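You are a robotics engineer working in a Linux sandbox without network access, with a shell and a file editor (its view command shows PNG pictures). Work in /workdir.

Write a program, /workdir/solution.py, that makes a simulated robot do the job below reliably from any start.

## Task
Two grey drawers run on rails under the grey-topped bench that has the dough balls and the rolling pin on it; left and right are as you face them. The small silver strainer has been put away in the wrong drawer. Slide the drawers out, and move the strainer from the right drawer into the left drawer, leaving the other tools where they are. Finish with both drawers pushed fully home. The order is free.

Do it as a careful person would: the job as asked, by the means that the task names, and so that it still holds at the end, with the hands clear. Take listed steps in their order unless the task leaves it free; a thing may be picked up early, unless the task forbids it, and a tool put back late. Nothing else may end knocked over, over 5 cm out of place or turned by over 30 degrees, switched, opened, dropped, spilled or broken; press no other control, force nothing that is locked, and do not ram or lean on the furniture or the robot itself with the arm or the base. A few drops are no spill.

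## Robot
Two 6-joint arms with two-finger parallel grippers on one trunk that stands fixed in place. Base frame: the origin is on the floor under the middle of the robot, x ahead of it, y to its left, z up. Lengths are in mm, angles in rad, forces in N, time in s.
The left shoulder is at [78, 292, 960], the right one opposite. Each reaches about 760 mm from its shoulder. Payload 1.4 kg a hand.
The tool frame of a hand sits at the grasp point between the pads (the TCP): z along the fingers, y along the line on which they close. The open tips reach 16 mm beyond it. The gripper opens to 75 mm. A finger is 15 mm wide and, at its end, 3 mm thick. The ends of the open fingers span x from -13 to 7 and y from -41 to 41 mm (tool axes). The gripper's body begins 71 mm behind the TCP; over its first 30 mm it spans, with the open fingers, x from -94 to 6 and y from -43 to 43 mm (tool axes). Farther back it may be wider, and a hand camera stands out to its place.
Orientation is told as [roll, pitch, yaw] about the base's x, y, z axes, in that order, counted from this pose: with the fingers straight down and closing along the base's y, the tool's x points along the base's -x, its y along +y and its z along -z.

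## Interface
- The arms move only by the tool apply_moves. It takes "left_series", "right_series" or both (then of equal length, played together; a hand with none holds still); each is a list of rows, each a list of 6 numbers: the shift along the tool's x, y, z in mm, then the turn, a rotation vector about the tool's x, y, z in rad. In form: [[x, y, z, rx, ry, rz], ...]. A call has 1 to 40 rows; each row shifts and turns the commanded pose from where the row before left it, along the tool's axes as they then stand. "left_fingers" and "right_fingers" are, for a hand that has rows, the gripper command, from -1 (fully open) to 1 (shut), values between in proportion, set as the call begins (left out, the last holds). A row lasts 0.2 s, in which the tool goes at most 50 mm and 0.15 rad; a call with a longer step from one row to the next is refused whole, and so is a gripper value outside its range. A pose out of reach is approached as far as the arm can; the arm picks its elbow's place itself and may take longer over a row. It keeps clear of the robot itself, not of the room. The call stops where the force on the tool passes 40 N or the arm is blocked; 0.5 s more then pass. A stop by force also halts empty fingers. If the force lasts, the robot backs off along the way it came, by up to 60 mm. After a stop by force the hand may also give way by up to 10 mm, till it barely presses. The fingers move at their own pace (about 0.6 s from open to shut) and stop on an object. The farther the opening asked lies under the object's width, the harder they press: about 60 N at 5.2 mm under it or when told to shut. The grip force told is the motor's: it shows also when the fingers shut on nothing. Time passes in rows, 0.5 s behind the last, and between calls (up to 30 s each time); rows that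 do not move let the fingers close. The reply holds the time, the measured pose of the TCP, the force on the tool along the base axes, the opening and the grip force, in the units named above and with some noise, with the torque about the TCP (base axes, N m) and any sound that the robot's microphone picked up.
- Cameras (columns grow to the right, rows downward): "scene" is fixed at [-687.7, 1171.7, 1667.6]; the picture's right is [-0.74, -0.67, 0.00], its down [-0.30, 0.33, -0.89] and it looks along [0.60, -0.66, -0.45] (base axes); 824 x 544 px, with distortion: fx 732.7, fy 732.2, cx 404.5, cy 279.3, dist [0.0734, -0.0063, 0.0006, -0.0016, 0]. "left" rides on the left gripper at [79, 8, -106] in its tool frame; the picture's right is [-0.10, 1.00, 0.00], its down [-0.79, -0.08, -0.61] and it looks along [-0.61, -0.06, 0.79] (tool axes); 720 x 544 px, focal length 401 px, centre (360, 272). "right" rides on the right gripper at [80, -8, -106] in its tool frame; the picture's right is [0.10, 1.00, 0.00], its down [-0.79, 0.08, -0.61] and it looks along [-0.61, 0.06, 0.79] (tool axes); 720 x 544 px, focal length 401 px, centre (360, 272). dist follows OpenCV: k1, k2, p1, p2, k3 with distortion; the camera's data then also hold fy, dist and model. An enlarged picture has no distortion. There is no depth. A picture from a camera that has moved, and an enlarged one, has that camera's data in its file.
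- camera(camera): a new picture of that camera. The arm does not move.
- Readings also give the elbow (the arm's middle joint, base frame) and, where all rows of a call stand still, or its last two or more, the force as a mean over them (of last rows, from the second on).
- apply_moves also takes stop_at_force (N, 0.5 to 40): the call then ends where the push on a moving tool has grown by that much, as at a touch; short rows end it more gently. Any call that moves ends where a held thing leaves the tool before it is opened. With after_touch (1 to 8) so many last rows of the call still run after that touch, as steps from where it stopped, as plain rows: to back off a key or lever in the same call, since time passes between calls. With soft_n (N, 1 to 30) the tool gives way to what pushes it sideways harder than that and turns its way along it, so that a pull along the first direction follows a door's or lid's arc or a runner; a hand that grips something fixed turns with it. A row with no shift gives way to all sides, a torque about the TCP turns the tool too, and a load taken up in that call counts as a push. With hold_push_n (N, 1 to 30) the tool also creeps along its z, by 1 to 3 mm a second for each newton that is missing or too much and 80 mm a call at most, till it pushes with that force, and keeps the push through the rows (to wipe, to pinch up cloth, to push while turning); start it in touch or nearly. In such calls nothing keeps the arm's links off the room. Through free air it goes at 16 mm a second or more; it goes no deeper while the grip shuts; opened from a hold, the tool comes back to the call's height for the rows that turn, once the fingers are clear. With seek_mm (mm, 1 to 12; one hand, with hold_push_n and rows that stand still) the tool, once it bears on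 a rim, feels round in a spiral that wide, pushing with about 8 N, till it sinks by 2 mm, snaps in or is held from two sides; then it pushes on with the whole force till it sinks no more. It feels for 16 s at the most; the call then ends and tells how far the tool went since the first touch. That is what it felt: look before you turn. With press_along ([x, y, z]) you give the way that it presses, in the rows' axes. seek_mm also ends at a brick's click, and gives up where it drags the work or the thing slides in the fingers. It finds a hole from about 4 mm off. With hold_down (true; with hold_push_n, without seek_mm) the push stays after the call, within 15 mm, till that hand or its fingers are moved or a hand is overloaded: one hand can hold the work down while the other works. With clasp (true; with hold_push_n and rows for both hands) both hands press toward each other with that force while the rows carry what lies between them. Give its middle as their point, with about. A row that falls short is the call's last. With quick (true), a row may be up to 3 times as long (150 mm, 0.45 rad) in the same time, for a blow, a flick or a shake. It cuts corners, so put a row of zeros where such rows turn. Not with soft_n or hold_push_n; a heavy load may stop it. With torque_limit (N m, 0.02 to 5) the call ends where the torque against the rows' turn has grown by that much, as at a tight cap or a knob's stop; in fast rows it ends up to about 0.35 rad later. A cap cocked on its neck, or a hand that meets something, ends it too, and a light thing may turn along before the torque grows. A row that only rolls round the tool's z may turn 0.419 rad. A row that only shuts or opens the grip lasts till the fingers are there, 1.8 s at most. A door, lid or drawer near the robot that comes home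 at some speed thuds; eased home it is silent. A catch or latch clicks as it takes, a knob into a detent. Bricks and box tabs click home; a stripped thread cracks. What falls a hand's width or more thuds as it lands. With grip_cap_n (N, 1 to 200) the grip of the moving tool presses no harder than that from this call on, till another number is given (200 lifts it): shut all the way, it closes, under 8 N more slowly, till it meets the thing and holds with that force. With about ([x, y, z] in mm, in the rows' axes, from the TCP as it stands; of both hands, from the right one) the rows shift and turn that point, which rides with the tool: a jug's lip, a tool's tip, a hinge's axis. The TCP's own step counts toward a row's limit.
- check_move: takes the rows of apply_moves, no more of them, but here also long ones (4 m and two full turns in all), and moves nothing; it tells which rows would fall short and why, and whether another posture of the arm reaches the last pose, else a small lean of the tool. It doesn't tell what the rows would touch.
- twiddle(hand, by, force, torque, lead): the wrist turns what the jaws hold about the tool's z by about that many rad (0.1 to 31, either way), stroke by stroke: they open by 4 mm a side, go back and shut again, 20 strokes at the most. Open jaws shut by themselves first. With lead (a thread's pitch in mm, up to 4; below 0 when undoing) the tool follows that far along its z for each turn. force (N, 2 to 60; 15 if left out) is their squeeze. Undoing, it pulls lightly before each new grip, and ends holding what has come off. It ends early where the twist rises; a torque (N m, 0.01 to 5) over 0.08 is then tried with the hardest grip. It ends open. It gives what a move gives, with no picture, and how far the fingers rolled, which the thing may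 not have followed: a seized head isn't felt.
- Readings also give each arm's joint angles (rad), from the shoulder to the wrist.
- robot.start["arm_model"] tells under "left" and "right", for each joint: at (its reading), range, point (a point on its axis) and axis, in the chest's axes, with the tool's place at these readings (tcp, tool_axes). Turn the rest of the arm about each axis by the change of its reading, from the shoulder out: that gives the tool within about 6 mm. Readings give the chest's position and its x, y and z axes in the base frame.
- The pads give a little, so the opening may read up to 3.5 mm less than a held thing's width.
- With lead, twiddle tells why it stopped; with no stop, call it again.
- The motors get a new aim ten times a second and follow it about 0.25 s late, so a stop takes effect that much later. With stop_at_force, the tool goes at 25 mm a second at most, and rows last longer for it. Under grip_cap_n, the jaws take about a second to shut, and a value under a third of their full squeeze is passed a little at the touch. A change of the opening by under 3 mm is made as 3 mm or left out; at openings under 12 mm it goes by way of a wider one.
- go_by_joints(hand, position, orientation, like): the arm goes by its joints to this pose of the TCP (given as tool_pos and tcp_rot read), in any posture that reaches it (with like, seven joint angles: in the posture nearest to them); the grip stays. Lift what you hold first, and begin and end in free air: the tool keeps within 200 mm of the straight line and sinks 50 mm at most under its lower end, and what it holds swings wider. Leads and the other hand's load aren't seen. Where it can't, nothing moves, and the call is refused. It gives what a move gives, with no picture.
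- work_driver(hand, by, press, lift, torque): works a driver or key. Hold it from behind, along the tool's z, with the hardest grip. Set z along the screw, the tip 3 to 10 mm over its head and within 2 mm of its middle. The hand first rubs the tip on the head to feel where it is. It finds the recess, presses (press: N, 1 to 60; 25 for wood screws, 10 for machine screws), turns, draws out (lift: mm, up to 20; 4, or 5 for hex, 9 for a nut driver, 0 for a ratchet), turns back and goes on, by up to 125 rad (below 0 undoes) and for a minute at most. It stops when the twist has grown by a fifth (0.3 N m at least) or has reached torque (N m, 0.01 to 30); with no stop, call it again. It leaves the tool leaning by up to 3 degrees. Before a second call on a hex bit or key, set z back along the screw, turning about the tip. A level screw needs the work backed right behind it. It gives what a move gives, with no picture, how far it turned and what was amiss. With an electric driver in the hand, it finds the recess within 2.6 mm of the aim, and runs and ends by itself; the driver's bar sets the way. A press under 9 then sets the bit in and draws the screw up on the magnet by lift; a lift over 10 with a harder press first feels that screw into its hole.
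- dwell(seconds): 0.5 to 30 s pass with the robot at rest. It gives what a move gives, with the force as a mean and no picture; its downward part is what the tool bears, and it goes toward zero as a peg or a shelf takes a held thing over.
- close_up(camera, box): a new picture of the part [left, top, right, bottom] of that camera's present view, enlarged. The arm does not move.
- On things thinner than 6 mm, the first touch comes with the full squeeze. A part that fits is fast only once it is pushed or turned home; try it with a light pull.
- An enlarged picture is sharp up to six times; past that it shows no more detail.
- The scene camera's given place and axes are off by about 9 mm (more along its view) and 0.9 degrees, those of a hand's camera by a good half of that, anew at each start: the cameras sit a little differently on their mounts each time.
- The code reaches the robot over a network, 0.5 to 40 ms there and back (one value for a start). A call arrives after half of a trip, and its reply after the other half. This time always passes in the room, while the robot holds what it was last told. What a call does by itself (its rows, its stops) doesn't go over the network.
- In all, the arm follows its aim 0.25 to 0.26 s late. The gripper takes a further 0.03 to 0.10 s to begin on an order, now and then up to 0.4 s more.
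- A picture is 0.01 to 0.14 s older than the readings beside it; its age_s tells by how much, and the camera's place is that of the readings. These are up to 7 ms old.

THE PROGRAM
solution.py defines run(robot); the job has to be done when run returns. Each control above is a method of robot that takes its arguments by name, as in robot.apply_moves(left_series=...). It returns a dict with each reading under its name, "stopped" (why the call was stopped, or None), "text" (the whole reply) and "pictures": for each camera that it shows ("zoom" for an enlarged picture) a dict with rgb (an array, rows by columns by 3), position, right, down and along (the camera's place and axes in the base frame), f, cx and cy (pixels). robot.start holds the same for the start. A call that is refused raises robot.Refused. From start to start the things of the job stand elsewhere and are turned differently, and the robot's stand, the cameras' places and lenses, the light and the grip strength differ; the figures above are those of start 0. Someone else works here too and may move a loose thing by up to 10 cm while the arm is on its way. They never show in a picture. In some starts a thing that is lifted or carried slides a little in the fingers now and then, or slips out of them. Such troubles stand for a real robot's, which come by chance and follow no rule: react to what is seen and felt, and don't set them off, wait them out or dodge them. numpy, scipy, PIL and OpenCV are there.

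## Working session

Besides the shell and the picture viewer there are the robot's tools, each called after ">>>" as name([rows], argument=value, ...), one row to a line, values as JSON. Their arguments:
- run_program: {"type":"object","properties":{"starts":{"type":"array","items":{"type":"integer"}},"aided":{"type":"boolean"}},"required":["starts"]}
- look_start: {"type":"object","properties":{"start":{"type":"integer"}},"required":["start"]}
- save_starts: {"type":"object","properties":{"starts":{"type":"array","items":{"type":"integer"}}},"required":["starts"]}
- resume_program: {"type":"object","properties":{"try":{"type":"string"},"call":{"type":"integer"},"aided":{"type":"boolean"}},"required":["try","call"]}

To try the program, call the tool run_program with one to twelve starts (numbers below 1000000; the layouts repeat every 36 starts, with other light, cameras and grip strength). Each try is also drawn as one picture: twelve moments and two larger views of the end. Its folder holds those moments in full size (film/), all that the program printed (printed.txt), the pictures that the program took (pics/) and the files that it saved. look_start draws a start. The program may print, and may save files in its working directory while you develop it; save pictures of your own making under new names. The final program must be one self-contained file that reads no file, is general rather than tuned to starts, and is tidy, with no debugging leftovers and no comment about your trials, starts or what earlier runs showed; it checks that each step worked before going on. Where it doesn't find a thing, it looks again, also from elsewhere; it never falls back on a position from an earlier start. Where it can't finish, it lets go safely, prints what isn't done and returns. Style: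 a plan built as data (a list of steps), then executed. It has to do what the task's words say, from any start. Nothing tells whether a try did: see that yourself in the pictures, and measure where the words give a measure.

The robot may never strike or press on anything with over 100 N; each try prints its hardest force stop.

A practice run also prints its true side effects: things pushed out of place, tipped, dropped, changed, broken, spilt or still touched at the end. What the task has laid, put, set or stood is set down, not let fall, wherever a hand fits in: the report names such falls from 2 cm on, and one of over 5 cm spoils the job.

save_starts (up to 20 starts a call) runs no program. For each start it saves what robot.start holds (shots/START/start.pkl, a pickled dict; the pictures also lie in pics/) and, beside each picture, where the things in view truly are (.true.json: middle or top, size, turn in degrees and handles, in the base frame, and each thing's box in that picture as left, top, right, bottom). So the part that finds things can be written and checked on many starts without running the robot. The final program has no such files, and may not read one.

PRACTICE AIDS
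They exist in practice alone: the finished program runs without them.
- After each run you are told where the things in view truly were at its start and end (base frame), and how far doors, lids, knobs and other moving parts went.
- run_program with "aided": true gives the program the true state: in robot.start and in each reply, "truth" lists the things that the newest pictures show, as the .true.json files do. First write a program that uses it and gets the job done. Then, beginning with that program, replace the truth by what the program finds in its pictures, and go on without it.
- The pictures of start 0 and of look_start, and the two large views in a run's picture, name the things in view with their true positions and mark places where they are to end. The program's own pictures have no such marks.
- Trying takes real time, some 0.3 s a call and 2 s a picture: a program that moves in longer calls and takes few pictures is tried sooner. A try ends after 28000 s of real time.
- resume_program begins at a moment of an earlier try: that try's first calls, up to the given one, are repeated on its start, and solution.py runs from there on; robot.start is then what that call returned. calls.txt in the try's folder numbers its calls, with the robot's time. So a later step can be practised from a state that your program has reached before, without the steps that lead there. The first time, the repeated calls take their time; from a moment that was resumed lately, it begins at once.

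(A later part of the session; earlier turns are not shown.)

```bash
cd /workdir/dev; cat g_job.py
```

```text
# ---------------------------------------------------------------------------------------------
# The job
# ---------------------------------------------------------------------------------------------

# Where a camera stands and what it aims at, in a drawer's frame, to see all that lies in it.
STANDS = [((0, 0, 1080), (200, 0, FLOOR_Z)), ((20, 110, 1060), (170, 30, FLOOR_Z)),
          ((130, 0, 1080), (260, 0, FLOOR_Z)), ((20, -110, 1060), (170, -30, FLOOR_Z))]
MORE_STANDS = [((90, 130, 1020), (290, -40, FLOOR_Z)), ((70, 0, 1020), (330, 0, FLOOR_Z)),
               ((90, -130, 1020), (290, 40, FLOOR_Z))]

# How high the strainer's rim lies when it is upright or face down on the floor, or on something.
ON_FLOOR = FLOOR_Z + np.array([34, 2])
ANY_HEIGHT = np.r_[ON_FLOOR, FLOOR_Z + np.array([19, 48, 62, 76, 90])]

# Ever wider searches for it: further stands, the rim's heights, and the certainty asked.
SEARCHES = [([], ON_FLOOR, 0.52), ([], ANY_HEIGHT, 0.52), (MORE_STANDS, ANY_HEIGHT, 0.44)]


def holds_bar(opening):
    return abs(opening - 2 * BAR_RADIUS) < 5


def bench_from(sightings):
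    """The bench's pose in the base frame, if two sightings from well apart agree on it."""
    for (_, *first), (_, *second) in itertools.combinations(sightings, 2):
        read, true = [second[k][:3, 3] - first[k][:3, 3] for k in (0, 1)]
        rotation = turn(np.arctan2(np.cross(true, read)[2], true[:2] @ read[:2]) * EZ)
        slant = turn_vector(first[0][:3, :3].T @ rotation @ first[1][:3, :3])
        agreed = np.linalg.norm(rotation @ true - read) < 22 and np.linalg.norm(slant) < 0.25
        if agreed and np.linalg.norm(read) > 150:
            middle = first[0][:3, 3] + read / 2 - rotation @ (first[1][:3, 3] + true / 2)
            return pose(rotation, middle * (1, 1, 0))
    return None


class Job:
    """What the robot knows of the drawers, and the things that it can do with them."""

    def __init__(self, robot):
        self.arms = [Arm(robot, hand) for hand in SIDE]
        self.slides, self.doubt = dict(SHUT), dict(SHUT)
        self.active = None  # the arm that is not parked
        self.laid = False  # whether the strainer was last set down in the left drawer as planned
        self.transfers = self.halts = 0  # how often it was reached for, and set down on the way

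    def look(self, arm):
        """Takes a picture, and corrects by it where the hand and the drawers are thought to be.
        Returns its view in the bench frame, or None if it doesn't show enough of the bench."""
        view = arm.take_view()
        tool_turn = square_up(view, (arm.pose @ view.mount)[:3, :3], 10) @ view.mount[:3, :3].T
        likeliest = np.linalg.inv(arm.bench) @ shifted(view.tool, -np.mean(arm.offsets, 0))
        guess = pose(tool_turn, likeliest[:3, 3]) @ view.mount
        doubt = {name: self.doubt[name] + 6 for name in SIDE}
        near, far = [fit_edges(view, guess, self.slides, doubt, reach) for reach in (10, 20)]
        fix = far if far.good * far.share > near.good * (near.share + 0.04) else near
        if not fix.good:
            return None
        arm.learn(view.tool, fix.camera @ np.linalg.inv(view.mount))
        arm.offsets.append(arm.offset)
        for name in SIDE:
            if fix.met[name] >= 25:
                trust = 1.0 if self.doubt[name] > 5 else 0.4
                self.slides[name] += trust * (fix.slides[name] - self.slides[name])
                self.doubt[name] = 0.0
        return replace(view, camera=fix.camera)

    def look_from(self, arm, stand):
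        """Looks from this tool pose and, if the bench doesn't show there, from higher up."""
        self.travel(arm, stand)
        if self.look(arm):
            return True
        higher = shifted(stand, (-20, 0, 50))
        if hand_risk(arm, higher[None], arm.read("opening"), self.slides)[0] > 1:
            return False
        arm.go([higher])
        view = self.look(arm)
        arm.go([stand])
        return view is not None

    def travel(self, arm, goal):
        if self.active is not arm:
            self.park()
        self.active = arm
        arm.take_aim()
        arm.go(plan_travel(arm, goal, self.slides))

    def park(self):
        """Takes the hand that was last at work out of the way."""
        if self.active:
            self.travel(self.active, self.active.as_true(park_reading(self.active.hand)))
        self.active = None

    def note_mishap(self):
        """Has the next plans avoid the hand's present pose, and the next looks doubt the slides."""
        if self.active:
            self.active.mishaps.append(self.active.pose)
        self.doubt = {name: max(doubt, 10.0) for name, doubt in self.doubt.items()}

    def find_drawers(self):
        """Learns where the cameras sit on the hands, and seeks the bench from several places."""
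        for arm in self.arms:
            arm.take_aim()
            raised = shifted(arm.reading, max(980 - arm.reading[2, 3], 0) * EZ)
            arm.go_as_read([raised, home_reading(arm.hand)])
            views = []
            for opening in (0, OPEN):
                arm.set_fingers(opening)
                views.append(arm.take_view())
            arm.mount_error = arm.mount_error + mount_error(views)
        sightings, bench = [], None
        for stand, arm in itertools.product([(0, 250), (35, 200), (-35, 200), (0, 450)], self.arms):
            if bench is None:
                arm.go_as_read([home_reading(arm.hand, *stand)])
                view = arm.take_view()
                fix = find_bench(view)
                if fix.share > 0.68 and min(fix.met["left"], fix.met["right"]) >= 20:
                    sightings.append((arm, view.tool, fix.camera @ np.linalg.inv(view.mount)))
                    bench = bench_from(sightings)
        if bench is None:
            raise Trouble("the two drawers were not seen")
        for arm in self.arms:
            arm.bench, arm.bench_turn = bench, bench[:3, :3]
            arm.go_as_read([park_reading(arm.hand)])
        for arm, reading, true in sightings:
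            arm.learn(reading, true)

    def stroke(self, name, arm, grip, end):
        """Takes a drawer by its handle and slides it toward an end. Tells whether it was felt to
        come to a stop."""
        arm.set_fingers(BAR_OPENING)
        if not self.look_from(arm, backed(bar_grip(name, self.slides, grip), BAR_APPROACH)):
            raise Trouble(f"the {name} drawer's handle was not seen")
        on_bar, gripped = bar_grip(name, self.slides, grip), False
        try:
            arm.follow([backed(on_bar, 40), on_bar])
            gripped = holds_bar(arm.set_fingers(0, grip_cap_n=200))
            if not gripped:
                raise Trouble(f"the {name} drawer's handle was missed")
            way = -EX if end > max(self.slides[name], 0) else EX
            stopped = arm.drag(way, abs(end - self.slides[name]), to_stop=end == 0)
        finally:
            if gripped:
                self.slides[name] = float(np.clip(-arm.pose[0, 3], 0, TRAVEL))
                self.doubt[name] = 3.0 if holds_bar(arm.read("opening")) else 50.0
            arm.set_fingers(24)
            unbent = pose(on_bar[:3, :3], arm.pose[:3, 3])
            arm.go([unbent, backed(unbent, BAR_APPROACH)], CREEP)
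        self.look(arm)
        return stopped

    def slide(self, name, goal):
        """Slides a drawer toward a goal, stroke by stroke. Tells whether it was felt to stop."""
        for _ in range(4):
            plan = plan_stroke(self.arms, name, goal, self.slides)
            if plan is None:
                return False
            if self.stroke(name, *plan):
                return True
        return False

    def slide_out(self, name):
        self.slide(name, TRAVEL)
        if self.slides[name] < 200:
            raise Trouble(f"the {name} drawer came out only {self.slides[name]:.0f} mm")

    def push_home(self, name):
        if not self.slide(name, 0.0) or self.slides[name] > 7:
            raise Trouble(f"the {name} drawer is not surely home")

    def view_drawer(self, name, stands):
        """Looks into a drawer from these stands, with the hand that reaches them best."""
        origin = drawer_origin(name, self.slides)
        plans = {arm: [plan_view(arm, origin + eye, origin + target, self.slides)
                       for eye, target in stands] for arm in self.arms}
        costs = {arm: sum(cost for cost, _ in plans[arm]) + 0.1 * (arm.hand != name)
                 for arm in self.arms}
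        arm = min(costs, key=costs.get)
        views = []
        for _, goal in plans[arm]:
            self.travel(arm, goal)
            if arm.read("opening") < OPEN - 2:
                arm.set_fingers(OPEN)
            views.append(self.look(arm))
        return [view for view in views if view]

    def survey(self, name):
        views = self.view_drawer(name, STANDS)
        if len(views) < 3:
            views += self.view_drawer(name, MORE_STANDS)
        if len(views) < 3:
            raise Trouble(f"the {name} drawer was not seen well")
        return views

    def spot_strainer(self, views, heights, least):
        """The strainer's pose, if the drawers' views show it with its rim near these heights, and
        with at least this certainty."""
        depths = np.arange(INSIDE_FRONT + 20, INSIDE_BACK - 30, 3)
        places = grid(depths, span(INSIDE_HALF + 10, 3), (0,))
        found = []
        for name, height in itertools.product(views, heights):
            origin = drawer_origin(name, self.slides) + height * EZ
            strainer = find_strainer(views[name], places + origin)
            found.append((certainty(views[name], strainer, self.slides), strainer))
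        best, strainer = max(found, key=lambda option: option[0])
        return strainer if best > least else None

    def search_strainer(self, views):
        """The strainer's pose in either drawer, however it lies. Adds views where it needs them."""
        for stands, heights, least in SEARCHES:
            for name in SIDE:
                views[name] += self.view_drawer(name, stands)
            strainer = self.spot_strainer(views, heights, least)
            if strainer is not None:
                return strainer
        raise Trouble("the strainer was not seen")

    def is_put_away(self, strainer):
        """Whether the strainer lies low inside the left drawer. If it fell there or lies on top of
        something, it is taken up and set down again, unless that has been tried time and again."""
        enough = self.transfers > 4
        if strainer is None or not (self.laid or enough):
            return False
        centres = place(strainer, STRAINER_SPHERES[:, :3]) - drawer_origin("left", self.slides)
        top = (centres[:, 2] + STRAINER_SPHERES[:, 3]).max()
        return (centres[:, 0].min() > INSIDE_FRONT - 8
                and np.abs(centres[:, 1]).max() < INSIDE_HALF + 8
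                and top < (FRONT_TOP_Z - 4 if enough else RIM_Z - 6))

    def move_strainer(self):
        """Takes the strainer on, till it is seen to lie well in the left drawer."""
        for _ in range(6):
            views = {"left": self.survey("left")}
            if self.laid and self.is_put_away(self.spot_strainer(views, ON_FLOOR, 0.52)):
                return
            views["right"] = self.survey("right")
            strainer = self.search_strainer(views)
            if self.is_put_away(strainer):
                return
            clutter = [Clutter(views[name], name, self.slides, strainer) for name in SIDE]
            if min(len(things.floor_seen) for things in clutter) < 200:
                raise Trouble("too little was seen of the drawers' floors")
            may_halt = self.halts < 2 and strainer[1, 3] < 0
            transfer = plan_next_transfer(self.arms, strainer, self.slides, clutter, may_halt)
            self.take_over(strainer, transfer)
        raise Trouble("the strainer doesn't lie well")

    def take_over(self, strainer, transfer):
        """Picks the strainer up and sets it down. What the readings mean over its new place is
        learnt first, since the strainer will block the camera's view there."""
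        arm, grasp = transfer.arm, transfer.grasp
        way_out, way_in = transfer.way_out, transfer.way_in
        self.look_from(arm, way_in[-1])
        over_place = arm.reading, arm.pose
        self.look_from(arm, way_out[-1])
        arm.set_fingers(grasp.opening)
        retreat = way_out[2:]
        try:
            arm.follow([way_out[2]])
            self.sight_strainer(arm, strainer, grasp, 22)
            retreat, self.laid = way_out[1:], False
            self.transfers += 1
            arm.follow([way_out[1]])
            self.sight_strainer(arm, strainer, grasp, 14)
            arm.follow([way_out[1], shifted(way_out[0], -grasp.sink * EZ)])
            if not grasp.holds(arm.set_fingers(0, grip_cap_n=40)):
                raise Trouble("the strainer was missed")
            arm.take_aim()
            low = shifted(way_in[0], (arm.pose[2, 3] - way_out[0][2, 3]) * EZ)
            retreat = []
            self.carry(arm, grasp, way_out, [*transfer.carry, *way_in[-2:0:-1], low], over_place)
            retreat, self.laid = way_in[1:], transfer.landing[1, 3] > 0
            self.halts += not self.laid
        except Trouble:
            arm.mishaps.append(way_out[0])
            raise
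        finally:
            arm.take_aim()
            arm.set_fingers(grasp.release)
            straight_up = shifted(arm.pose, max(way_out[-1][2, 3] - arm.pose[2, 3], 1) * EZ)
            arm.follow(retreat or [straight_up], 20)

    def sight_strainer(self, arm, strainer, grasp, leeway):
        """Checks from close by, unless it is hidden there, that the strainer lies within so many
        mm of where it should, and corrects by it where the hand is thought to be."""
        view = arm.take_view()
        view = replace(view, camera=arm.pose @ view.mount)
        if share_shown([view], strainer, self.slides) < 0.5:
            return
        scales = [view, view.shrunk(2)]
        seen = refind_strainer(scales, strainer)
        shift = ((strainer - seen) @ grasp.tool)[:3, 3]
        twist = turn_vector(seen[:3, :3] @ strainer[:3, :3].T)[2]
        in_place = np.linalg.norm(shift) < leeway and abs(twist) < 0.17
        if not in_place or certainty(scales, seen, self.slides) < 0.4:
            raise Trouble("the strainer is no longer where it was seen")
        arm.learn(view.tool, shifted(arm.pose, shift))

    def carry(self, arm, grasp, way_out, way_on, over_place):
        """Takes the held strainer through these poses, or else back to where it lay."""
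        passed = [way_out[0]]
        try:
            for corner in [*way_out[1:], *way_on]:
                if corner is way_on[0]:
                    arm.learn(*over_place)
                in_drawer = min(corner[2, 3], passed[-1][2, 3]) < way_out[-1][2, 3] - 30
                arm.follow([corner], 12 if in_drawer else STRIDE)
                if not grasp.holds(arm.read("opening")):
                    raise Trouble("the strainer slipped out")
                passed.append(corner)
        except Trouble:
            if grasp.holds(arm.set_fingers(0)):
                arm.follow(passed[::-1])
            raise


@dataclass
class Step:
    """What is to be done, the job's method that does it and checks it, and how often to try."""
    what: str
    action: Callable
    arguments: tuple = ()
    tries: int = 4


PLAN = [
    Step("find the two drawers", Job.find_drawers, tries=2),
    Step("slide the right drawer out", Job.slide_out, ("right",)),
    Step("slide the left drawer out", Job.slide_out, ("left",)),
    Step("move the strainer into the left drawer", Job.move_strainer, tries=8),
    Step("push the left drawer home", Job.push_home, ("left",)),
    Step("push the right drawer home", Job.push_home, ("right",)),
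    Step("take the hands clear", Job.park),
]


def run(robot):
    job = Job(robot)
    for number, step in enumerate(PLAN):
        for _ in range(step.tries):
            try:
                step.action(job, *step.arguments)
                break
            except (Trouble, robot.Refused) as trouble:
                print(f"Trying to {step.what}: {trouble}")
                job.note_mishap()
        else:
            with suppress(Trouble, robot.Refused):
                job.park()
            print("Not done: " + "; ".join(rest.what for rest in PLAN[number:]))
            return
    print("The strainer lies in the left drawer, and both drawers are home.")
```

```bash
cd /workdir; cut -c1-220 runs/023_start1020/log.txt | head -150; cat runs/023_start1020/printed.txt | head -30
```

```text
  l 0.8 0 [397.4 300.  884.9] lag [ 0.  -0.1  0. ] [0. 0. 0.] F [ 0.5 -0.4 -0.8] op 75.0 0.2
  l 3.3 10 [332.1 251.  980.6] lag [2.1 1.  0.6] [-0.4  0.3 -0.1] F [4.9 0.9 3.9] op 75.0 0.1
  l 5.1 4 [330.8 251.1 979.5] lag [ 0.8  1.1 -0.5] [-0.5  0.3 -0.2] F [2.6 0.3 2.6] op 0.0 37.0
  l 6.9 4 [330.8 251.2 979.4] lag [ 0.8  1.2 -0.6] [-0.4  0.3 -0.2] F [2.5 0.5 2.3] op 75.0 0.1
MOUNT [ 7.9 -1.1 -7.6]
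  r 7.8 0 [ 398.1 -300.3  884.5] lag [0.1 0.1 0. ] [0. 0. 0.] F [-0.1 -0.8 -0.3] op 75.0 0.0
  r 10.5 10 [ 329.5 -250.   979.6] lag [-0.5  0.  -0.4] [0.3 0.6 0.2] F [ 5.3 -0.6  2.7] op 75.0 0.1
  r 12.2 4 [ 329.1 -250.3  979.2] lag [-0.9 -0.3 -0.8] [ 0.2  0.2 -0. ] F [ 1.5 -0.5  1.8] op 0.0 40.8
  r 14.0 4 [ 329.1 -250.2  979.1] lag [-0.9 -0.2 -0.9] [ 0.2  0.2 -0. ] F [ 0.9 -0.9  1.1] op 74.9 0.0
MOUNT [ 5.3 -5.3 -3.8]
  l 14.9 1 [330.5 251.1 979.2] lag [ 0.5  1.1 -0.8] [-0.4  0.3 -0.2] F [3.  0.3 2.1] op 75.0 0.0
FIND 5 {'left': 134, 'right': 100, 'rest': 178} 0.86
  r 16.4 1 [ 329.  -250.2  979.1] lag [-1.  -0.2 -0.9] [ 0.2  0.2 -0. ] F [-0.2  0.1  1.1] op 74.9 0.0
FIND 6 {'left': 130, 'right': 44, 'rest': 174} 0.70
  l 19.3 8 [329.2 201.8 979.3] lag [-0.8  1.8 -0.7] [-0.1  0.  -0. ] F [-1.8  1.9 -2.6] op 75.0 0.1
FIND 7 {'left': 142, 'right': 32, 'rest': 130} 0.91
  r 22.4 8 [ 329.1 -202.4  979.2] lag [-0.9 -2.4 -0.8] [-0.1  0.  -0.6] F [-4.7 -2.5 -3. ] op 74.9 0.0
FIND 8 {'left': 40, 'right': 137, 'rest': 130} 0.88
BENCH [524.1  99.8   0. ] [ 0.   0.  -0.2]
  l 25.9 10 [-255.1  329.1 1030.7] lag [ 0.3 -0.1  0.7] [0.1 0.2 0.1] F [-3.8 -3.  -4. ] op 75.0 0.0
  r 28.5 10 [-254.4 -529.  1030.3] lag [-2.4  1.8  0.3] [ 0.1 -0.3 -0.1] F [-3.9  2.9 -2.5] op 74.9 0.0
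STROKE right 320.0 ('right', array([90., 45.,  0.]), 110.65625) 0.8s
  r 31.0 4 [-253.9 -530.3 1027.9] lag [-1.9  1.4  0.7] [ 0.2 -0.2 -0.2] F [-1.2  1.7 -1.6] op 30.4 0.0
  r 31.8 0 [-253.7 -530.1 1027.8] lag [ 0.2  0.2 -0.1] [0.  0.  0.1] F [-0.1 -0.4 -0.7] op 30.4 0.1
  r 36.7 20 [ -42.6 -181.4  794.7] lag [-0.2 -1.4  3.2] [ 0.5 -0.  -0.2] F [1.5 0.9 0.2] op 30.4 0.0
LOOK 9 right good [10, 57, 31] 0.68 0.71 corr [ 0.1 -0.9  0.6] [-0.2  0.2 -0.7] off [-0.1  1.9  2.2] slides [0.  0.6] [0.0, 0.0] [759.0, -63.0, 720.0] 3.0 0 [696.0, 743.0]
  r 38.3 2 [ -38.6 -181.7  785.3] lag [-3.2 -1.9  2.2] [-0.2  0.2  0.1] F [-3.3 -3.2  3.1] op 30.4 0.0
  r 39.5 3 [ -29.6 -179.1  778.2] lag [-2.8 -0.9  3.5] [-0.1  0.1  0.1] F [-4.3 -5.   3.5] op 30.4 0.0
  r 40.5 2 [ -21.6 -180.3  769.9] lag [-2.3 -1.5  2.8] [-0.3  0.2 -0.2] F [-3.2 -2.   2. ] op 30.4 0.0
  r 41.5 2 [ -14.4 -179.5  763.8] lag [-2.1 -0.9  3.6] [-0.1  0.1 -0.2] F [-4.1 -2.9  2.4] op 30.4 0.1
  r 42.5 2 [  -8.  -179.4  755.2] lag [-2.6 -0.5  2.5] [-0.3  0.2 -0.2] F [-2.8 -1.9  1.7] op 30.4 0.2
  r 43.4 2 [  -0.2 -180.2  749.5] lag [-2.2 -1.   3.3] [-0.3  0.2 -0.2] F [-3.7 -1.4  3.6] op 30.4 0.2
  follow miss [ 0.3 -0.2  0.5]
  r 45.0 4 [   0.2 -179.6  749.8] lag [-1.8 -0.4  3.6] [-0.4  0.1  0.1] F [-3.3 -2.3  2.5] op 11.6 52.6
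  r 47.6 10 [ -66.  -175.5  750. ] lag [22.2  3.7  3.8] [ 1.1 -2.3  1.3] F [16.7  3.2 -5.5] op 11.6 52.8
  r 48.8 3 [ -90.  -175.2  749.7] lag [22.2  4.   3.5] [ 0.9 -2.   1.2] F [16.2  1.3 -3. ] op 11.6 52.9
  r 50.7 7 [-111.1 -175.3  749.5] lag [21.1  3.9  3.3] [ 0.8 -1.8  1.1] F [15.3  2.  -4.8] op 11.6 53.0
  r 51.5 0 [-109.6 -176.6  749.2] lag [ 1.5 -1.3 -0.3] [-0.2 -0.   0.1] F [-0.4 -1.3  0.3] op 11.6 53.2
DRAG (array([-1., -0., -0.]), np.float64(110.10342050892073)) {'to_stop': np.False_} stopped False [-109.6 -176.6  749.2]
  r 53.0 4 [-110.3 -176.1  749.1] lag [ 0.8 -0.8 -0.4] [-0.2 -0.1  0.2] F [ 0.6 -1.8  0.1] op 23.6 0.0
  r 55.6 10 [-151.4 -174.7  788.6] lag [ 1.3  1.3 -2.9] [0.1 0.2 0.4] F [ 1.5  1.1 -2.6] op 23.6 0.1
LOOK 10 right good [9, 55, 67] 0.68 0.68 corr [ 1.9 -6.2  0.7] [ 0.6  0.2 -0.2] off [-2.   8.1  1.5] slides [  0.  109.2] [0.0, 107.3] [652.0, -64.0, 720.0] 3.0 3 [694.0, 745.0]
STROKE right 320.0 ('right', array([90., 10.,  0.]), 272.08268155850897) 0.5s
  r 58.5 4 [-150.5 -182.7  789.4] lag [ 0.3 -0.5 -2.8] [-0.2  0.6  0.1] F [ 1.6  1.5 -0.9] op 29.4 0.0
  r 59.2 0 [-150.4 -183.1  789.1] lag [ 0.1 -0.4 -0.3] [0. 0. 0.] F [-0.1 -0.3 -0.1] op 29.4 0.1
  r 61.9 9 [-120.9 -180.5  811.3] lag [-1.3 -0.5  3.2] [-0.1 -0.5 -0.2] F [-5.2 -3.9  1.2] op 29.4 0.1
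LOOK 11 right good [0, 58, 11] 0.82 0.93 corr [ 6.3  3.1 -4. ] [-0.2  0.   0. ] off [-8.3  4.9  5.5] slides [  0.  107.8] [0.0, 107.3] [652.0, -64.0, 720.0] 3.0 3 [694.0, 745.0]
  r 63.6 2 [-112.6 -176.2  800. ] lag [0.7 2.  5.4] [ 0.1 -0.5 -0.2] F [ 2.   2.9 -0.1] op 29.4 0.1
  r 64.6 2 [-112.7 -179.1  789.3] lag [1.9 1.9 5.4] [ 0.2 -0.7 -0.1] F [0.5 0.5 2.4] op 29.4 0.1
  r 65.6 2 [-112.6 -179.5  779.3] lag [1.5 2.1 5.8] [ 0.2 -0.7 -0.1] F [-0.9  0.8  1.9] op 29.4 0.2
  r 66.6 2 [-110.8 -180.7  768.4] lag [1.7 1.2 5.2] [ 0.1 -0.6 -0.1] F [-1.2  0.5  2.7] op 29.4 0.2
  r 67.5 2 [-109.6 -180.7  759.1] lag [1.4 0.8 5.6] [ 0.1 -0.6 -0.1] F [-4.  -2.9  2.8] op 29.4 0.0
  r 68.5 2 [-109.2 -180.7  748. ] lag [0.  0.4 4.5] [-0.  -0.5 -0.1] F [-1.7 -0.6  2. ] op 29.4 0.1
  follow miss [-1.5 -0.7 -1. ]
  r 70.1 4 [-101.7 -179.   749.5] lag [7.5 2.  6. ] [-0.  -1.9  0.4] F [-0.8 -0.9  1.2] op 11.8 53.3
  r 73.6 15 [-203.9 -176.   750.1] lag [49.6  4.8  6.6] [ 0.8 -9.5  0.7] F [16.7 -1.1 -2.7] op 11.8 53.2
  r 75.2 5 [-247.1 -175.6  750.1] lag [48.6  5.3  6.6] [ 0.6 -9.3  0.6] F [15.   0.1 -2. ] op 11.8 53.6 EXTRA ["right hand out of reach, approached as far as the arm can: row 5 (row 5: the arm would meet the robot's body
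  r 76.2 2 [-247.1 -175.6  750. ] lag [54.   5.2  6.5] [ 0.6 -9.3  0.6] F [14.1 -0.6 -1.5] op 11.8 53.3 EXTRA ["right hand out of reach, approached as far as the arm can: row 2 (row 2: the arm would meet the robot's body
  SHORT
  r 77.0 0 [-243.3 -177.1  750.5] lag [ 3.8 -1.5  0.5] [-0.3 -0.8 -0.1] F [1.3 0.3 1.2] op 11.8 53.5
DRAG (array([-1., -0., -0.]), np.float64(164.3325789621287)) {'to_stop': np.False_} stopped False [-243.3 -177.1  750.5]
  r 78.5 4 [-244.  -176.6  750.5] lag [ 3.1 -1.   0.5] [-0.2 -0.8 -0.1] F [ 1.2 -0.1  0.6] op 23.8 0.1
  r 81.3 11 [-254.6 -179.7  805.5] lag [-0.2 -3.1 -4.1] [-0.6  0.5  0.2] F [ 1.4  0.1 -2.2] op 23.8 0.1
LOOK 12 right good [0, 57, 3] 0.83 0.83 corr [-5.4  2.2  7.2] [0.6 0.4 0.1] off [-2.9  2.7 -1.8] slides [  0.  244.6] [0.0, 245.1] [514.0, -64.0, 720.0] 3.0 3 [694.0, 745.0]
STROKE right 320.0 None 0.2s
STROKE left 320.0 ('left', array([-90.,  40.,   0.]), 100.6875) 0.7s
  l 84.7 4 [-254.1  330.2 1031.9] lag [1.4 0.5 1.1] [ 0.  -0.1  0.1] F [ 1.2 -0.2  0.1] op 30.2 0.1
  r 85.5 0 [-259.7 -177.9  812.7] lag [ 0.3 -0.4 -0.1] [ 0.  -0.  -0.1] F [0.  0.  0.2] op 23.8 0.2
  r 89.9 18 [-250.1 -533.2 1031. ] lag [-1.1  0.3 -0.8] [-0.5 -0.2  0.2] F [-3.   2.3 -2.9] op 23.8 0.1
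  l 90.6 0 [-254.1  330.1 1031.9] lag [ 0.  -0.1  0. ] [0. 0. 0.] F [-0.8  0.1  0. ] op 30.2 0.0
  l 95.4 20 [-40.6 183.  797. ] lag [-2.   3.   2.1] [-0.1  0.4  0.9] F [-3.5  1.8  2.3] op 30.2 0.0
LOOK 13 left good [43, 0, 35] 0.62 0.65 corr [ 0.5  2.6 -0.5] [-0.1 -1.4 -0.1] off [-0.5 -3.1 -0.4] slides [ -0.1 244.6] [0.0, 245.1] [514.0, -64.0, 720.0] 3.0 3 [694.0, 745.0]
  l 97.1 2 [-33.6 181.8 788. ] lag [-2.7  2.   1.9] [-0.1  0.3  0.3] F [-3.7  0.7  1.3] op 30.2 0.1
  l 98.1 2 [-25.9 178.6 778.6] lag [-2.7  1.1  0.9] [-0.3  0.3 -0.2] F [-3.3  1.9  2.2] op 30.2 0.0
  l 99.1 2 [-19.5 178.4 771.9] lag [-2.9 -0.   1.2] [-0.2  0.3 -0.2] F [-2.6  0.6  2.7] op 30.2 0.0
  l 100.1 2 [-12.3 178.8 765.1] lag [-2.3 -0.6  2. ] [-0.1  0.2 -0.2] F [-1.9  0.   3.4] op 30.2 0.1
  l 101.1 2 [ -7.1 180.  756.9] lag [-3.2 -0.1  1.9] [ 0.   0.2 -0.1] F [-2.4 -0.8  3.2] op 30.2 0.0
  l 102.0 2 [  1.  179.9 749.4] lag [-2.  -0.2  2.2] [ 0.1  0.2 -0.1] F [-2.5  0.3  0.9] op 30.2 0.2
  follow miss [ 0.9 -0.1  0.4]
  l 103.6 4 [  1.7 180.2 748.8] lag [-1.3  0.1  1.6] [-0.4  0.2  0.5] F [-1.9 -2.4  2. ] op 11.4 53.0
  l 106.0 9 [-57.5 177.6 748.2] lag [20.3 -2.5  1. ] [-1.6 -3.1 -0.5] F [ 16.2   2.5 -11. ] op 11.4 52.5
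  l 107.1 3 [-77.5 177.4 748.1] lag [21.9 -2.7  0.9] [-1.6 -3.  -0.5] F [ 16.4   3.8 -10.9] op 11.4 52.9
  l 109.3 8 [-98.7 177.5 748.2] lag [22.3 -2.7  1. ] [-1.5 -2.8 -0.5] F [ 17.    3.4 -10.9] op 11.4 53.8
  l 110.1 0 [-95.7 177.6 748.7] lag [3.  0.1 0.5] [-0.1 -0.3 -0. ] F [2.2 0.6 0.5] op 11.4 52.8
DRAG (array([-1., -0., -0.]), np.float64(100.77370182470358)) {'to_stop': np.False_} stopped False [-95.7 177.6 748.7]
  l 111.6 4 [-97.3 178.2 748.5] lag [1.4 0.7 0.3] [-0.1 -0.3 -0. ] F [0.7 0.2 0.4] op 24.3 0.1
  l 114.2 10 [-134.1  177.   793.6] lag [ 1.8 -1.2 -0.9] [-0.3 -0.2 -0.2] F [ 2.9 -0.6 -3. ] op 24.3 0.1
LOOK 14 left good [60, 0, 50] 0.66 0.69 corr [ 2.6 -1.2 -0.8] [-0.1 -0.1  0.1] off [-3.1 -1.9  0.4] slides [ 97.1 244.6] [96.6, 245.1] [514.0, -64.0, 720.0] 3.0 3 [694.0, 745.0]
STROKE left 320.0 ('left', array([-90.,   5.,   0.]), 281.2382327667051) 0.5s
  l 116.9 4 [-131.9  175.7  792.6] lag [ 1.4 -1.3 -1.1] [-0.2 -0.1 -0.2] F [ 2.5  0.7 -3.7] op 30.4 0.0
  l 117.7 0 [-131.9  175.9  792.4] lag [ 0.   0.2 -0.2] [0. 0. 0.] F [-0.1  0.5  0. ] op 30.4 0.0
  l 120.3 9 [-103.5  179.8  810.7] lag [-1.1 -0.2  1.9] [ 0.2 -0.4 -0.1] F [-5.  -0.6 -1.1] op 30.4 0.1
LOOK 15 left good [46, 0, 9] 0.79 0.79 corr [-3.4  0.   2.4] [-0.1  0.7 -0.7] off [ 0.4 -2.  -2. ] slides [ 97.8 244.6] [96.6, 245.1] [514.0, -64.0, 720.0] 3.0 3 [694.0, 745.0]
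  l 121.9 2 [-105.9  179.8  804.8] lag [-2.  -0.3  1.7] [ 0.4 -0.1  0.3] F [-3.1 -0.2  1.6] op 30.4 0.0
  l 122.9 2 [-101.8  179.6  798.5] lag [-0.3 -0.6  3.4] [ 0.4 -0.5  0. ] F [-2.1  0.   1.3] op 30.4 0.0
  l 123.9 2 [-100.1  179.9  788.6] lag [ 0.3 -0.6  2.5] [ 0.2 -0.3 -0.1] F [-4.4  0.4  1. ] op 30.4 0.0
  l 124.9 2 [-97.8 179.2 780.4] lag [ 2.5 -1.3  4.1] [ 0.2 -0.7 -0.1] F [ 0.8 -0.7  2.9] op 30.4 0.0
  l 125.9 2 [-99.2 180.4 769.6] lag [ 1.8 -0.6  4.2] [ 0.2 -0.5 -0.1] F [-3.8 -0.5  2.8] op 30.4 0.1
  l 126.8 2 [-98.5 180.1 758.6] lag [ 1.8 -0.7  3.6] [ 0.2 -0.4 -0.1] F [-2.  -1.9  2.1] op 30.4 0.0
  l 127.8 2 [-98.  180.3 749.3] lag [ 1.5 -0.4  4.1] [ 0.3 -0.4 -0.2] F [-0.7 -0.6  2.6] op 30.4 0.1
  follow miss [-0.2  0.3  0.3]
  l 129.4 4 [-97.3 180.3 748.9] lag [ 2.2 -0.4  3.7] [ 0.2 -0.5  0.5] F [-2.  -0.1  0.9] op 11.6 53.0
  l 133.3 17 [-208.3  176.6  749. ] lag [54.7 -4.4  3.8] [ -1.3 -10.6   0.2] F [ 17.4   7.  -18.2] op 11.6 52.5
  l 134.9 5 [-259.2  176.4  749.1] lag [47.5 -4.4  3.9] [-0.3 -9.6  0.3] F [ 17.8   6.2 -17.3] op 11.6 53.1
  SHORT
  l 135.7 0 [-255.5  177.7  749.6] lag [3.7 1.2 0.5] [ 0.3 -0.8  0.3] F [0.4 2.  0. ] op 11.6 52.6
DRAG (array([-1., -0., -0.]), np.float64(183.44338606793832)) {'to_stop': np.False_} stopped False [-255.5  177.7  749.6]
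  l 137.3 4 [-257.5  178.3  749.2] lag [1.7 1.8 0.1] [ 0.3 -0.3  0.2] F [ 0.4 -0.1  0.4] op 24.5 0.1
  l 140.1 11 [-264.5  178.8  807. ] lag [-1.8  0.6 -2. ] [0.4 0.4 0. ] F [-1.2  0.6 -2.3] op 24.5 0.0
LOOK 16 left good [52, 0, 3] 0.81 0.82 corr [ 1.2 -1.9  1.7] [ 0.1  0.2 -0.2] off [-0.8 -0.  -3.7] slides [255.4 244.6] [254.5, 245.1] [514.0, -64.0, 720.0] 3.0 3 [694.0, 745.0]
STROKE left 320.0 None 0.1s
  l 142.2 0 [-263.1  177.   808.7] lag [0.2 0.1 0. ] [-0.  -0.1  0.1] F [-0.3  0.1  0.2] op 24.5 0.1
  l 146.9 20 [-166.1  179.1  950.9] lag [-0.4 -0.9 -1.2] [ 0.3 -0.2 -0.3] F [ 0.7 -1.1  0.5] op 24.5 0.0
  l 148.7 4 [-166.4  179.2  950.9] lag [-0.7 -0.8 -1.2] [ 0.3  0.  -0.3] F [-3.5  0.  -2.2] op 75.0 0.2
LOOK 17 left good [56, 9, 154] 0.88 0.88 corr [-0.3 -0.7 -1.7] [-0.4 -0.   0.3] off [-0.6  0.7 -2. ] slides [255.5 244.6] [254.5, 245.1] [514.0, -64.0, 720.0] 3.0 3 [694.0, 745.0]
  l 150.2 0 [-166.7  178.1  949.3] lag [ 0.  -0.3  0.1] [ 0.1 -0.  -0.1] F [-0.8 -0.3  0.9] op 75.0 0.2
  l 152.9 10 [-167.7  240.7  952.9] lag [ 1.8 -2.2 -1.8] [-0.4  0.4 -0. ] F [ 2.6 -0.3  1.2] op 75.0 0.0
LOOK 18 left good [99, 102, 89] 0.82 0.81 corr [-0.9  0.2 -0.1] [ 0.3 -0.4 -0. ] off [ 0.4  0.5 -2. ] slides [256.2 246. ] [254.5, 245.1] [514.0, -64.0, 720.0] 3.0 3 [694.0, 745.0]
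  l 154.6 0 [-168.6  240.5  952.7] lag [ 0.1 -0.5 -0.2] [-0.   0.  -0.1] F [0.9 0.1 0.1] op 75.0 0.0
  l 157.3 10 [-97.5 182.1 926.1] lag [-3.4  2.1  2.5] [ 0.4  0.2 -0.2] F [-5.6  1.8 -1.5] op 75.0 0.1
LOOK 19 left good [0, 0, 147] 0.85 0.85 corr [ 0.9  1.4 -0.2] [-0.5  0.2 -0.3] off [-0.6 -0.9 -1.8] slides [256.2 246. ] [254.5, 245.1] [514.0, -64.0, 720.0] 3.0 3 [694.0, 745.0]
  l 158.8 0 [-96.6 184.  926.1] lag [0.  0.5 0.2] [0. 0. 0.] F [-0.7  0.1 -1.1] op 75.0 0.0
  l 161.5 10 [-167.2  118.3  953.2] lag [ 2.4  1.2 -1.5] [ 0.2  0.1 -0. ] F [6.5 0.2 0.6] op 75.0 0.1
LOOK 20 left good [99, 0, 116] 0.88 0.89 corr [0.2 1.4 0.2] [-0.5  0.2  0.3] off [-0.8 -2.4 -2. ] slides [256. 246.] [254.5, 245.1] [514.0, -64.0, 720.0] 3.0 3 [694.0, 745.0]
  l 163.4 0 [-166.8  120.   953.4] lag [0.2 0.3 0. ] [0.1 0.1 0.2] F [-0.6  0.  -0.3] op 75.0 0.0
  l 167.7 18 [-256.1  328.2 1032.3] lag [-1.5 -3.4  0.3] [-0.1 -0.5  0.2] F [-3.4 -3.1 -4.5] op 75.0 0.0
  r 168.5 0 [-249.1 -534.2 1031.1] lag [ 1.  -1.   0.1] [-0.1 -0.2 -0.1] F [ 4.6 -2.2  2.5] op 23.8 0.0
  r 172.4 16 [-166.2 -203.8  976.7] lag [-0.2 -3.6  0.7] [-0.3 -0.3  0.2] F [-1.1 -1.6 -0.6] op 23.8 0.1
  r 174.2 4 [-165.8 -202.9  977.1] lag [ 0.2 -2.7  1.1] [-0.2 -0.3  0.2] F [-0.8 -0.9 -0.3] op 75.0 0.1
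LOOK 21 right good [0, 75, 149] 0.91 0.91 corr [-2.1 -1.8 -3.2] [-0.5  1.   0.3] off [-0.9  4.5  1.5] slides [256.  246.2] [254.5, 245.1] [514.0, -64.0, 720.0] 3.0 3 [694.0, 745.0]
  r 175.8 0 [-167.6 -205.2  973.8] lag [ 0.2 -0.4  0. ] [0. 0. 0.] F [-1.  -1.2 -0.3] op 75.0 0.0
  r 177.8 6 [-161.7 -118.   956.3] lag [-1.5 -0.9  1.6] [ 0.7 -0.1  0.4] F [-5.5 -4.9 -1.4] op 75.0 0.1
LOOK 22 right good [0, 95, 116] 0.84 0.84 corr [ 2.1 -0.5 -1.5] [ 0.1 -0.5 -0.1] off [-2.9  5.   2.9] slides [256.  245.9] [254.5, 245.1] [514.0, -64.0, 720.0] 3.0 3 [694.0, 745.0]
  r 179.2 0 [-159.3 -118.2  955.4] lag [0.3 0.2 0.5] [ 0.1  0.  -0.1] F [ 0.4 -0.6 -0.3] op 75.0 0.0
  r 181.4 7 [ -78.  -205.5  940.7] lag [-0.8 -0.2  1.4] [-0.6 -0.1 -0.1] F [-5.7 -1.8 -1.1] op 75.0 0.0
LOOK 23 right good [0, 11, 108] 0.75 0.78 corr [-1.5  0.9  0.2] [-0.   0.8  0.2] off [-1.4  4.1  2.7] slides [256.  245.9] [254.5, 245.1] [514.0, -64.0, 720.0] 3.0 3 [694.0, 745.0]
  r 182.8 0 [ -79.4 -204.8  941.1] lag [ 0.2 -0.2  0.2] [-0.1 -0.1 -0.1] F [-0.3  0.   0.3] op 75.0 0.0
  r 186.6 15 [-150.1 -248.8  925.5] lag [ 0.6  1.  -2.8] [ 0.2  0.8 -0.5] F [4.9 1.4 0.7] op 75.0 0.1
LOOK 24 right good [29, 77, 91] 0.80 0.81 corr [-1.6  0.5  2.3] [ 0.2 -0.1  0.3] off [0.2 3.6 0.4] slides [255.9 246. ] [254.5, 245.1] [514.0, -64.0, 720.0] 3.0 3 [694.0, 745.0]
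STRAINER [17, 18, 19, 20] [ 80.  244.7 730.2] -75 [13.6  0.3 55.7] [ 0.2 -0.1] 0.27 0.34 2.6s
STRAINER [17, 18, 19, 20] [103.7 242.1 697.4] 130 [  0.    0.1 -57.3] [-0.2 -0.2] 0.32 0.39 1.1s
STRAINER [21, 22, 23, 24] [  37.1 -162.4  729.9] 3 [13.5 -0.1 55.7] [-0.1 -0.1] 0.75 0.75 2.7s
STRAINER [21, 22, 23, 24] [  57.  -160.9  705.1] -95 [  2.5 -12.2 -55.9] [0.5 0.3] 0.52 0.52 1.0s
TRANSFER 16.88 left width 14 [-59.    2.6   5.8] z [ 4.2 -3.7 -8.3] out [-85.   0.  70.] to [-154.9   68.   731. ] -90 in [ 0.  0. 70.] 12.8s
  r 209.8 0 [-152.8 -248.2  928. ] lag [-1.1  0.2  0.2] [0.1 0.  0. ] F [2.8 0.4 0.3] op 75.0 0.1
  r 213.8 16 [-254.9 -531.4 1028.7] lag [-2.7  3.  -0.9] [ 0.1 -0.3 -0.3] F [ 0.3  1.6 -0.7] op 75.0 0.0
  l 214.6 0 [-255.4  328.6 1032.8] lag [0.7 0.4 0.5] [ 0.  -0.1 -0.2] F [3.5 2.  1.6] op 75.0 0.1
  l 219.2 19 [-155.1  129.4  836.9] lag [-1.8  2.6  1.9] [ 0.6 -0.1  0.5] F [-3.6 -0.2 -0.5] op 75.0 0.0
LOOK 25 left good [33, 46, 61] 0.74 0.74 corr [2.6 3.6 1.6] [-0.3 -0.4 -0.5] off [-3.4 -6.  -3.6] slides [255.2 245.7] [254.5, 245.1] [514.0, -64.0, 720.0] 3.0 3 [694.0, 745.0]
  l 220.6 0 [-152.3  133.4  838.6] lag [0.2 0.4 0.1] [ 0. -0.  0.] F [-0.2  0.5 -0.5] op 75.0 0.1
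Trying to move the strainer into the left drawer: the left arm was stopped: stopped in row 1 (left hand): the force on the tool passed its limit at 40 N (the readings are from after the stop); the commanded pose is now the measured one
Trying to move the strainer into the left drawer: the left arm was stopped: stopped in row 3 (left hand): the force on the tool passed its limit at 40 N (the readings are from after the stop); the commanded pose is now the measured one
Trying to move the strainer into the left drawer: the right arm was stopped: stopped in row 3 (right hand): the force on the tool passed its limit at 43 N (the readings are from after the stop); the commanded pose is now the measured one
Trying to move the strainer into the left drawer: the left arm was stopped: stopped in row 2 (left hand): the force on the tool passed its limit at 48 N (the readings are from after the stop); the commanded pose is now the measured one
Trying to move the strainer into the left drawer: the strainer was missed
Trying to move the strainer into the left drawer: the right arm was stopped: stopped in row 3 (right hand): the force on the tool passed its limit at 40 N (the readings are from after the stop); the commanded pose is now the measured one
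Trying to move the strainer into the left drawer: the left arm was stopped: stopped in row 1 (left hand): the force on the tool passed its limit at 40 N (the readings are from after the stop); the commanded pose is now the measured one
Trying to move the strainer into the left drawer: the left arm was stopped: stopped in row 1 (left hand): the force on the tool passed its limit at 41 N (the readings are from after the stop); the commanded pose is now the measured one
Not done: move the strainer into the left drawer; push the left drawer home; push the right drawer home; take the hands clear
```

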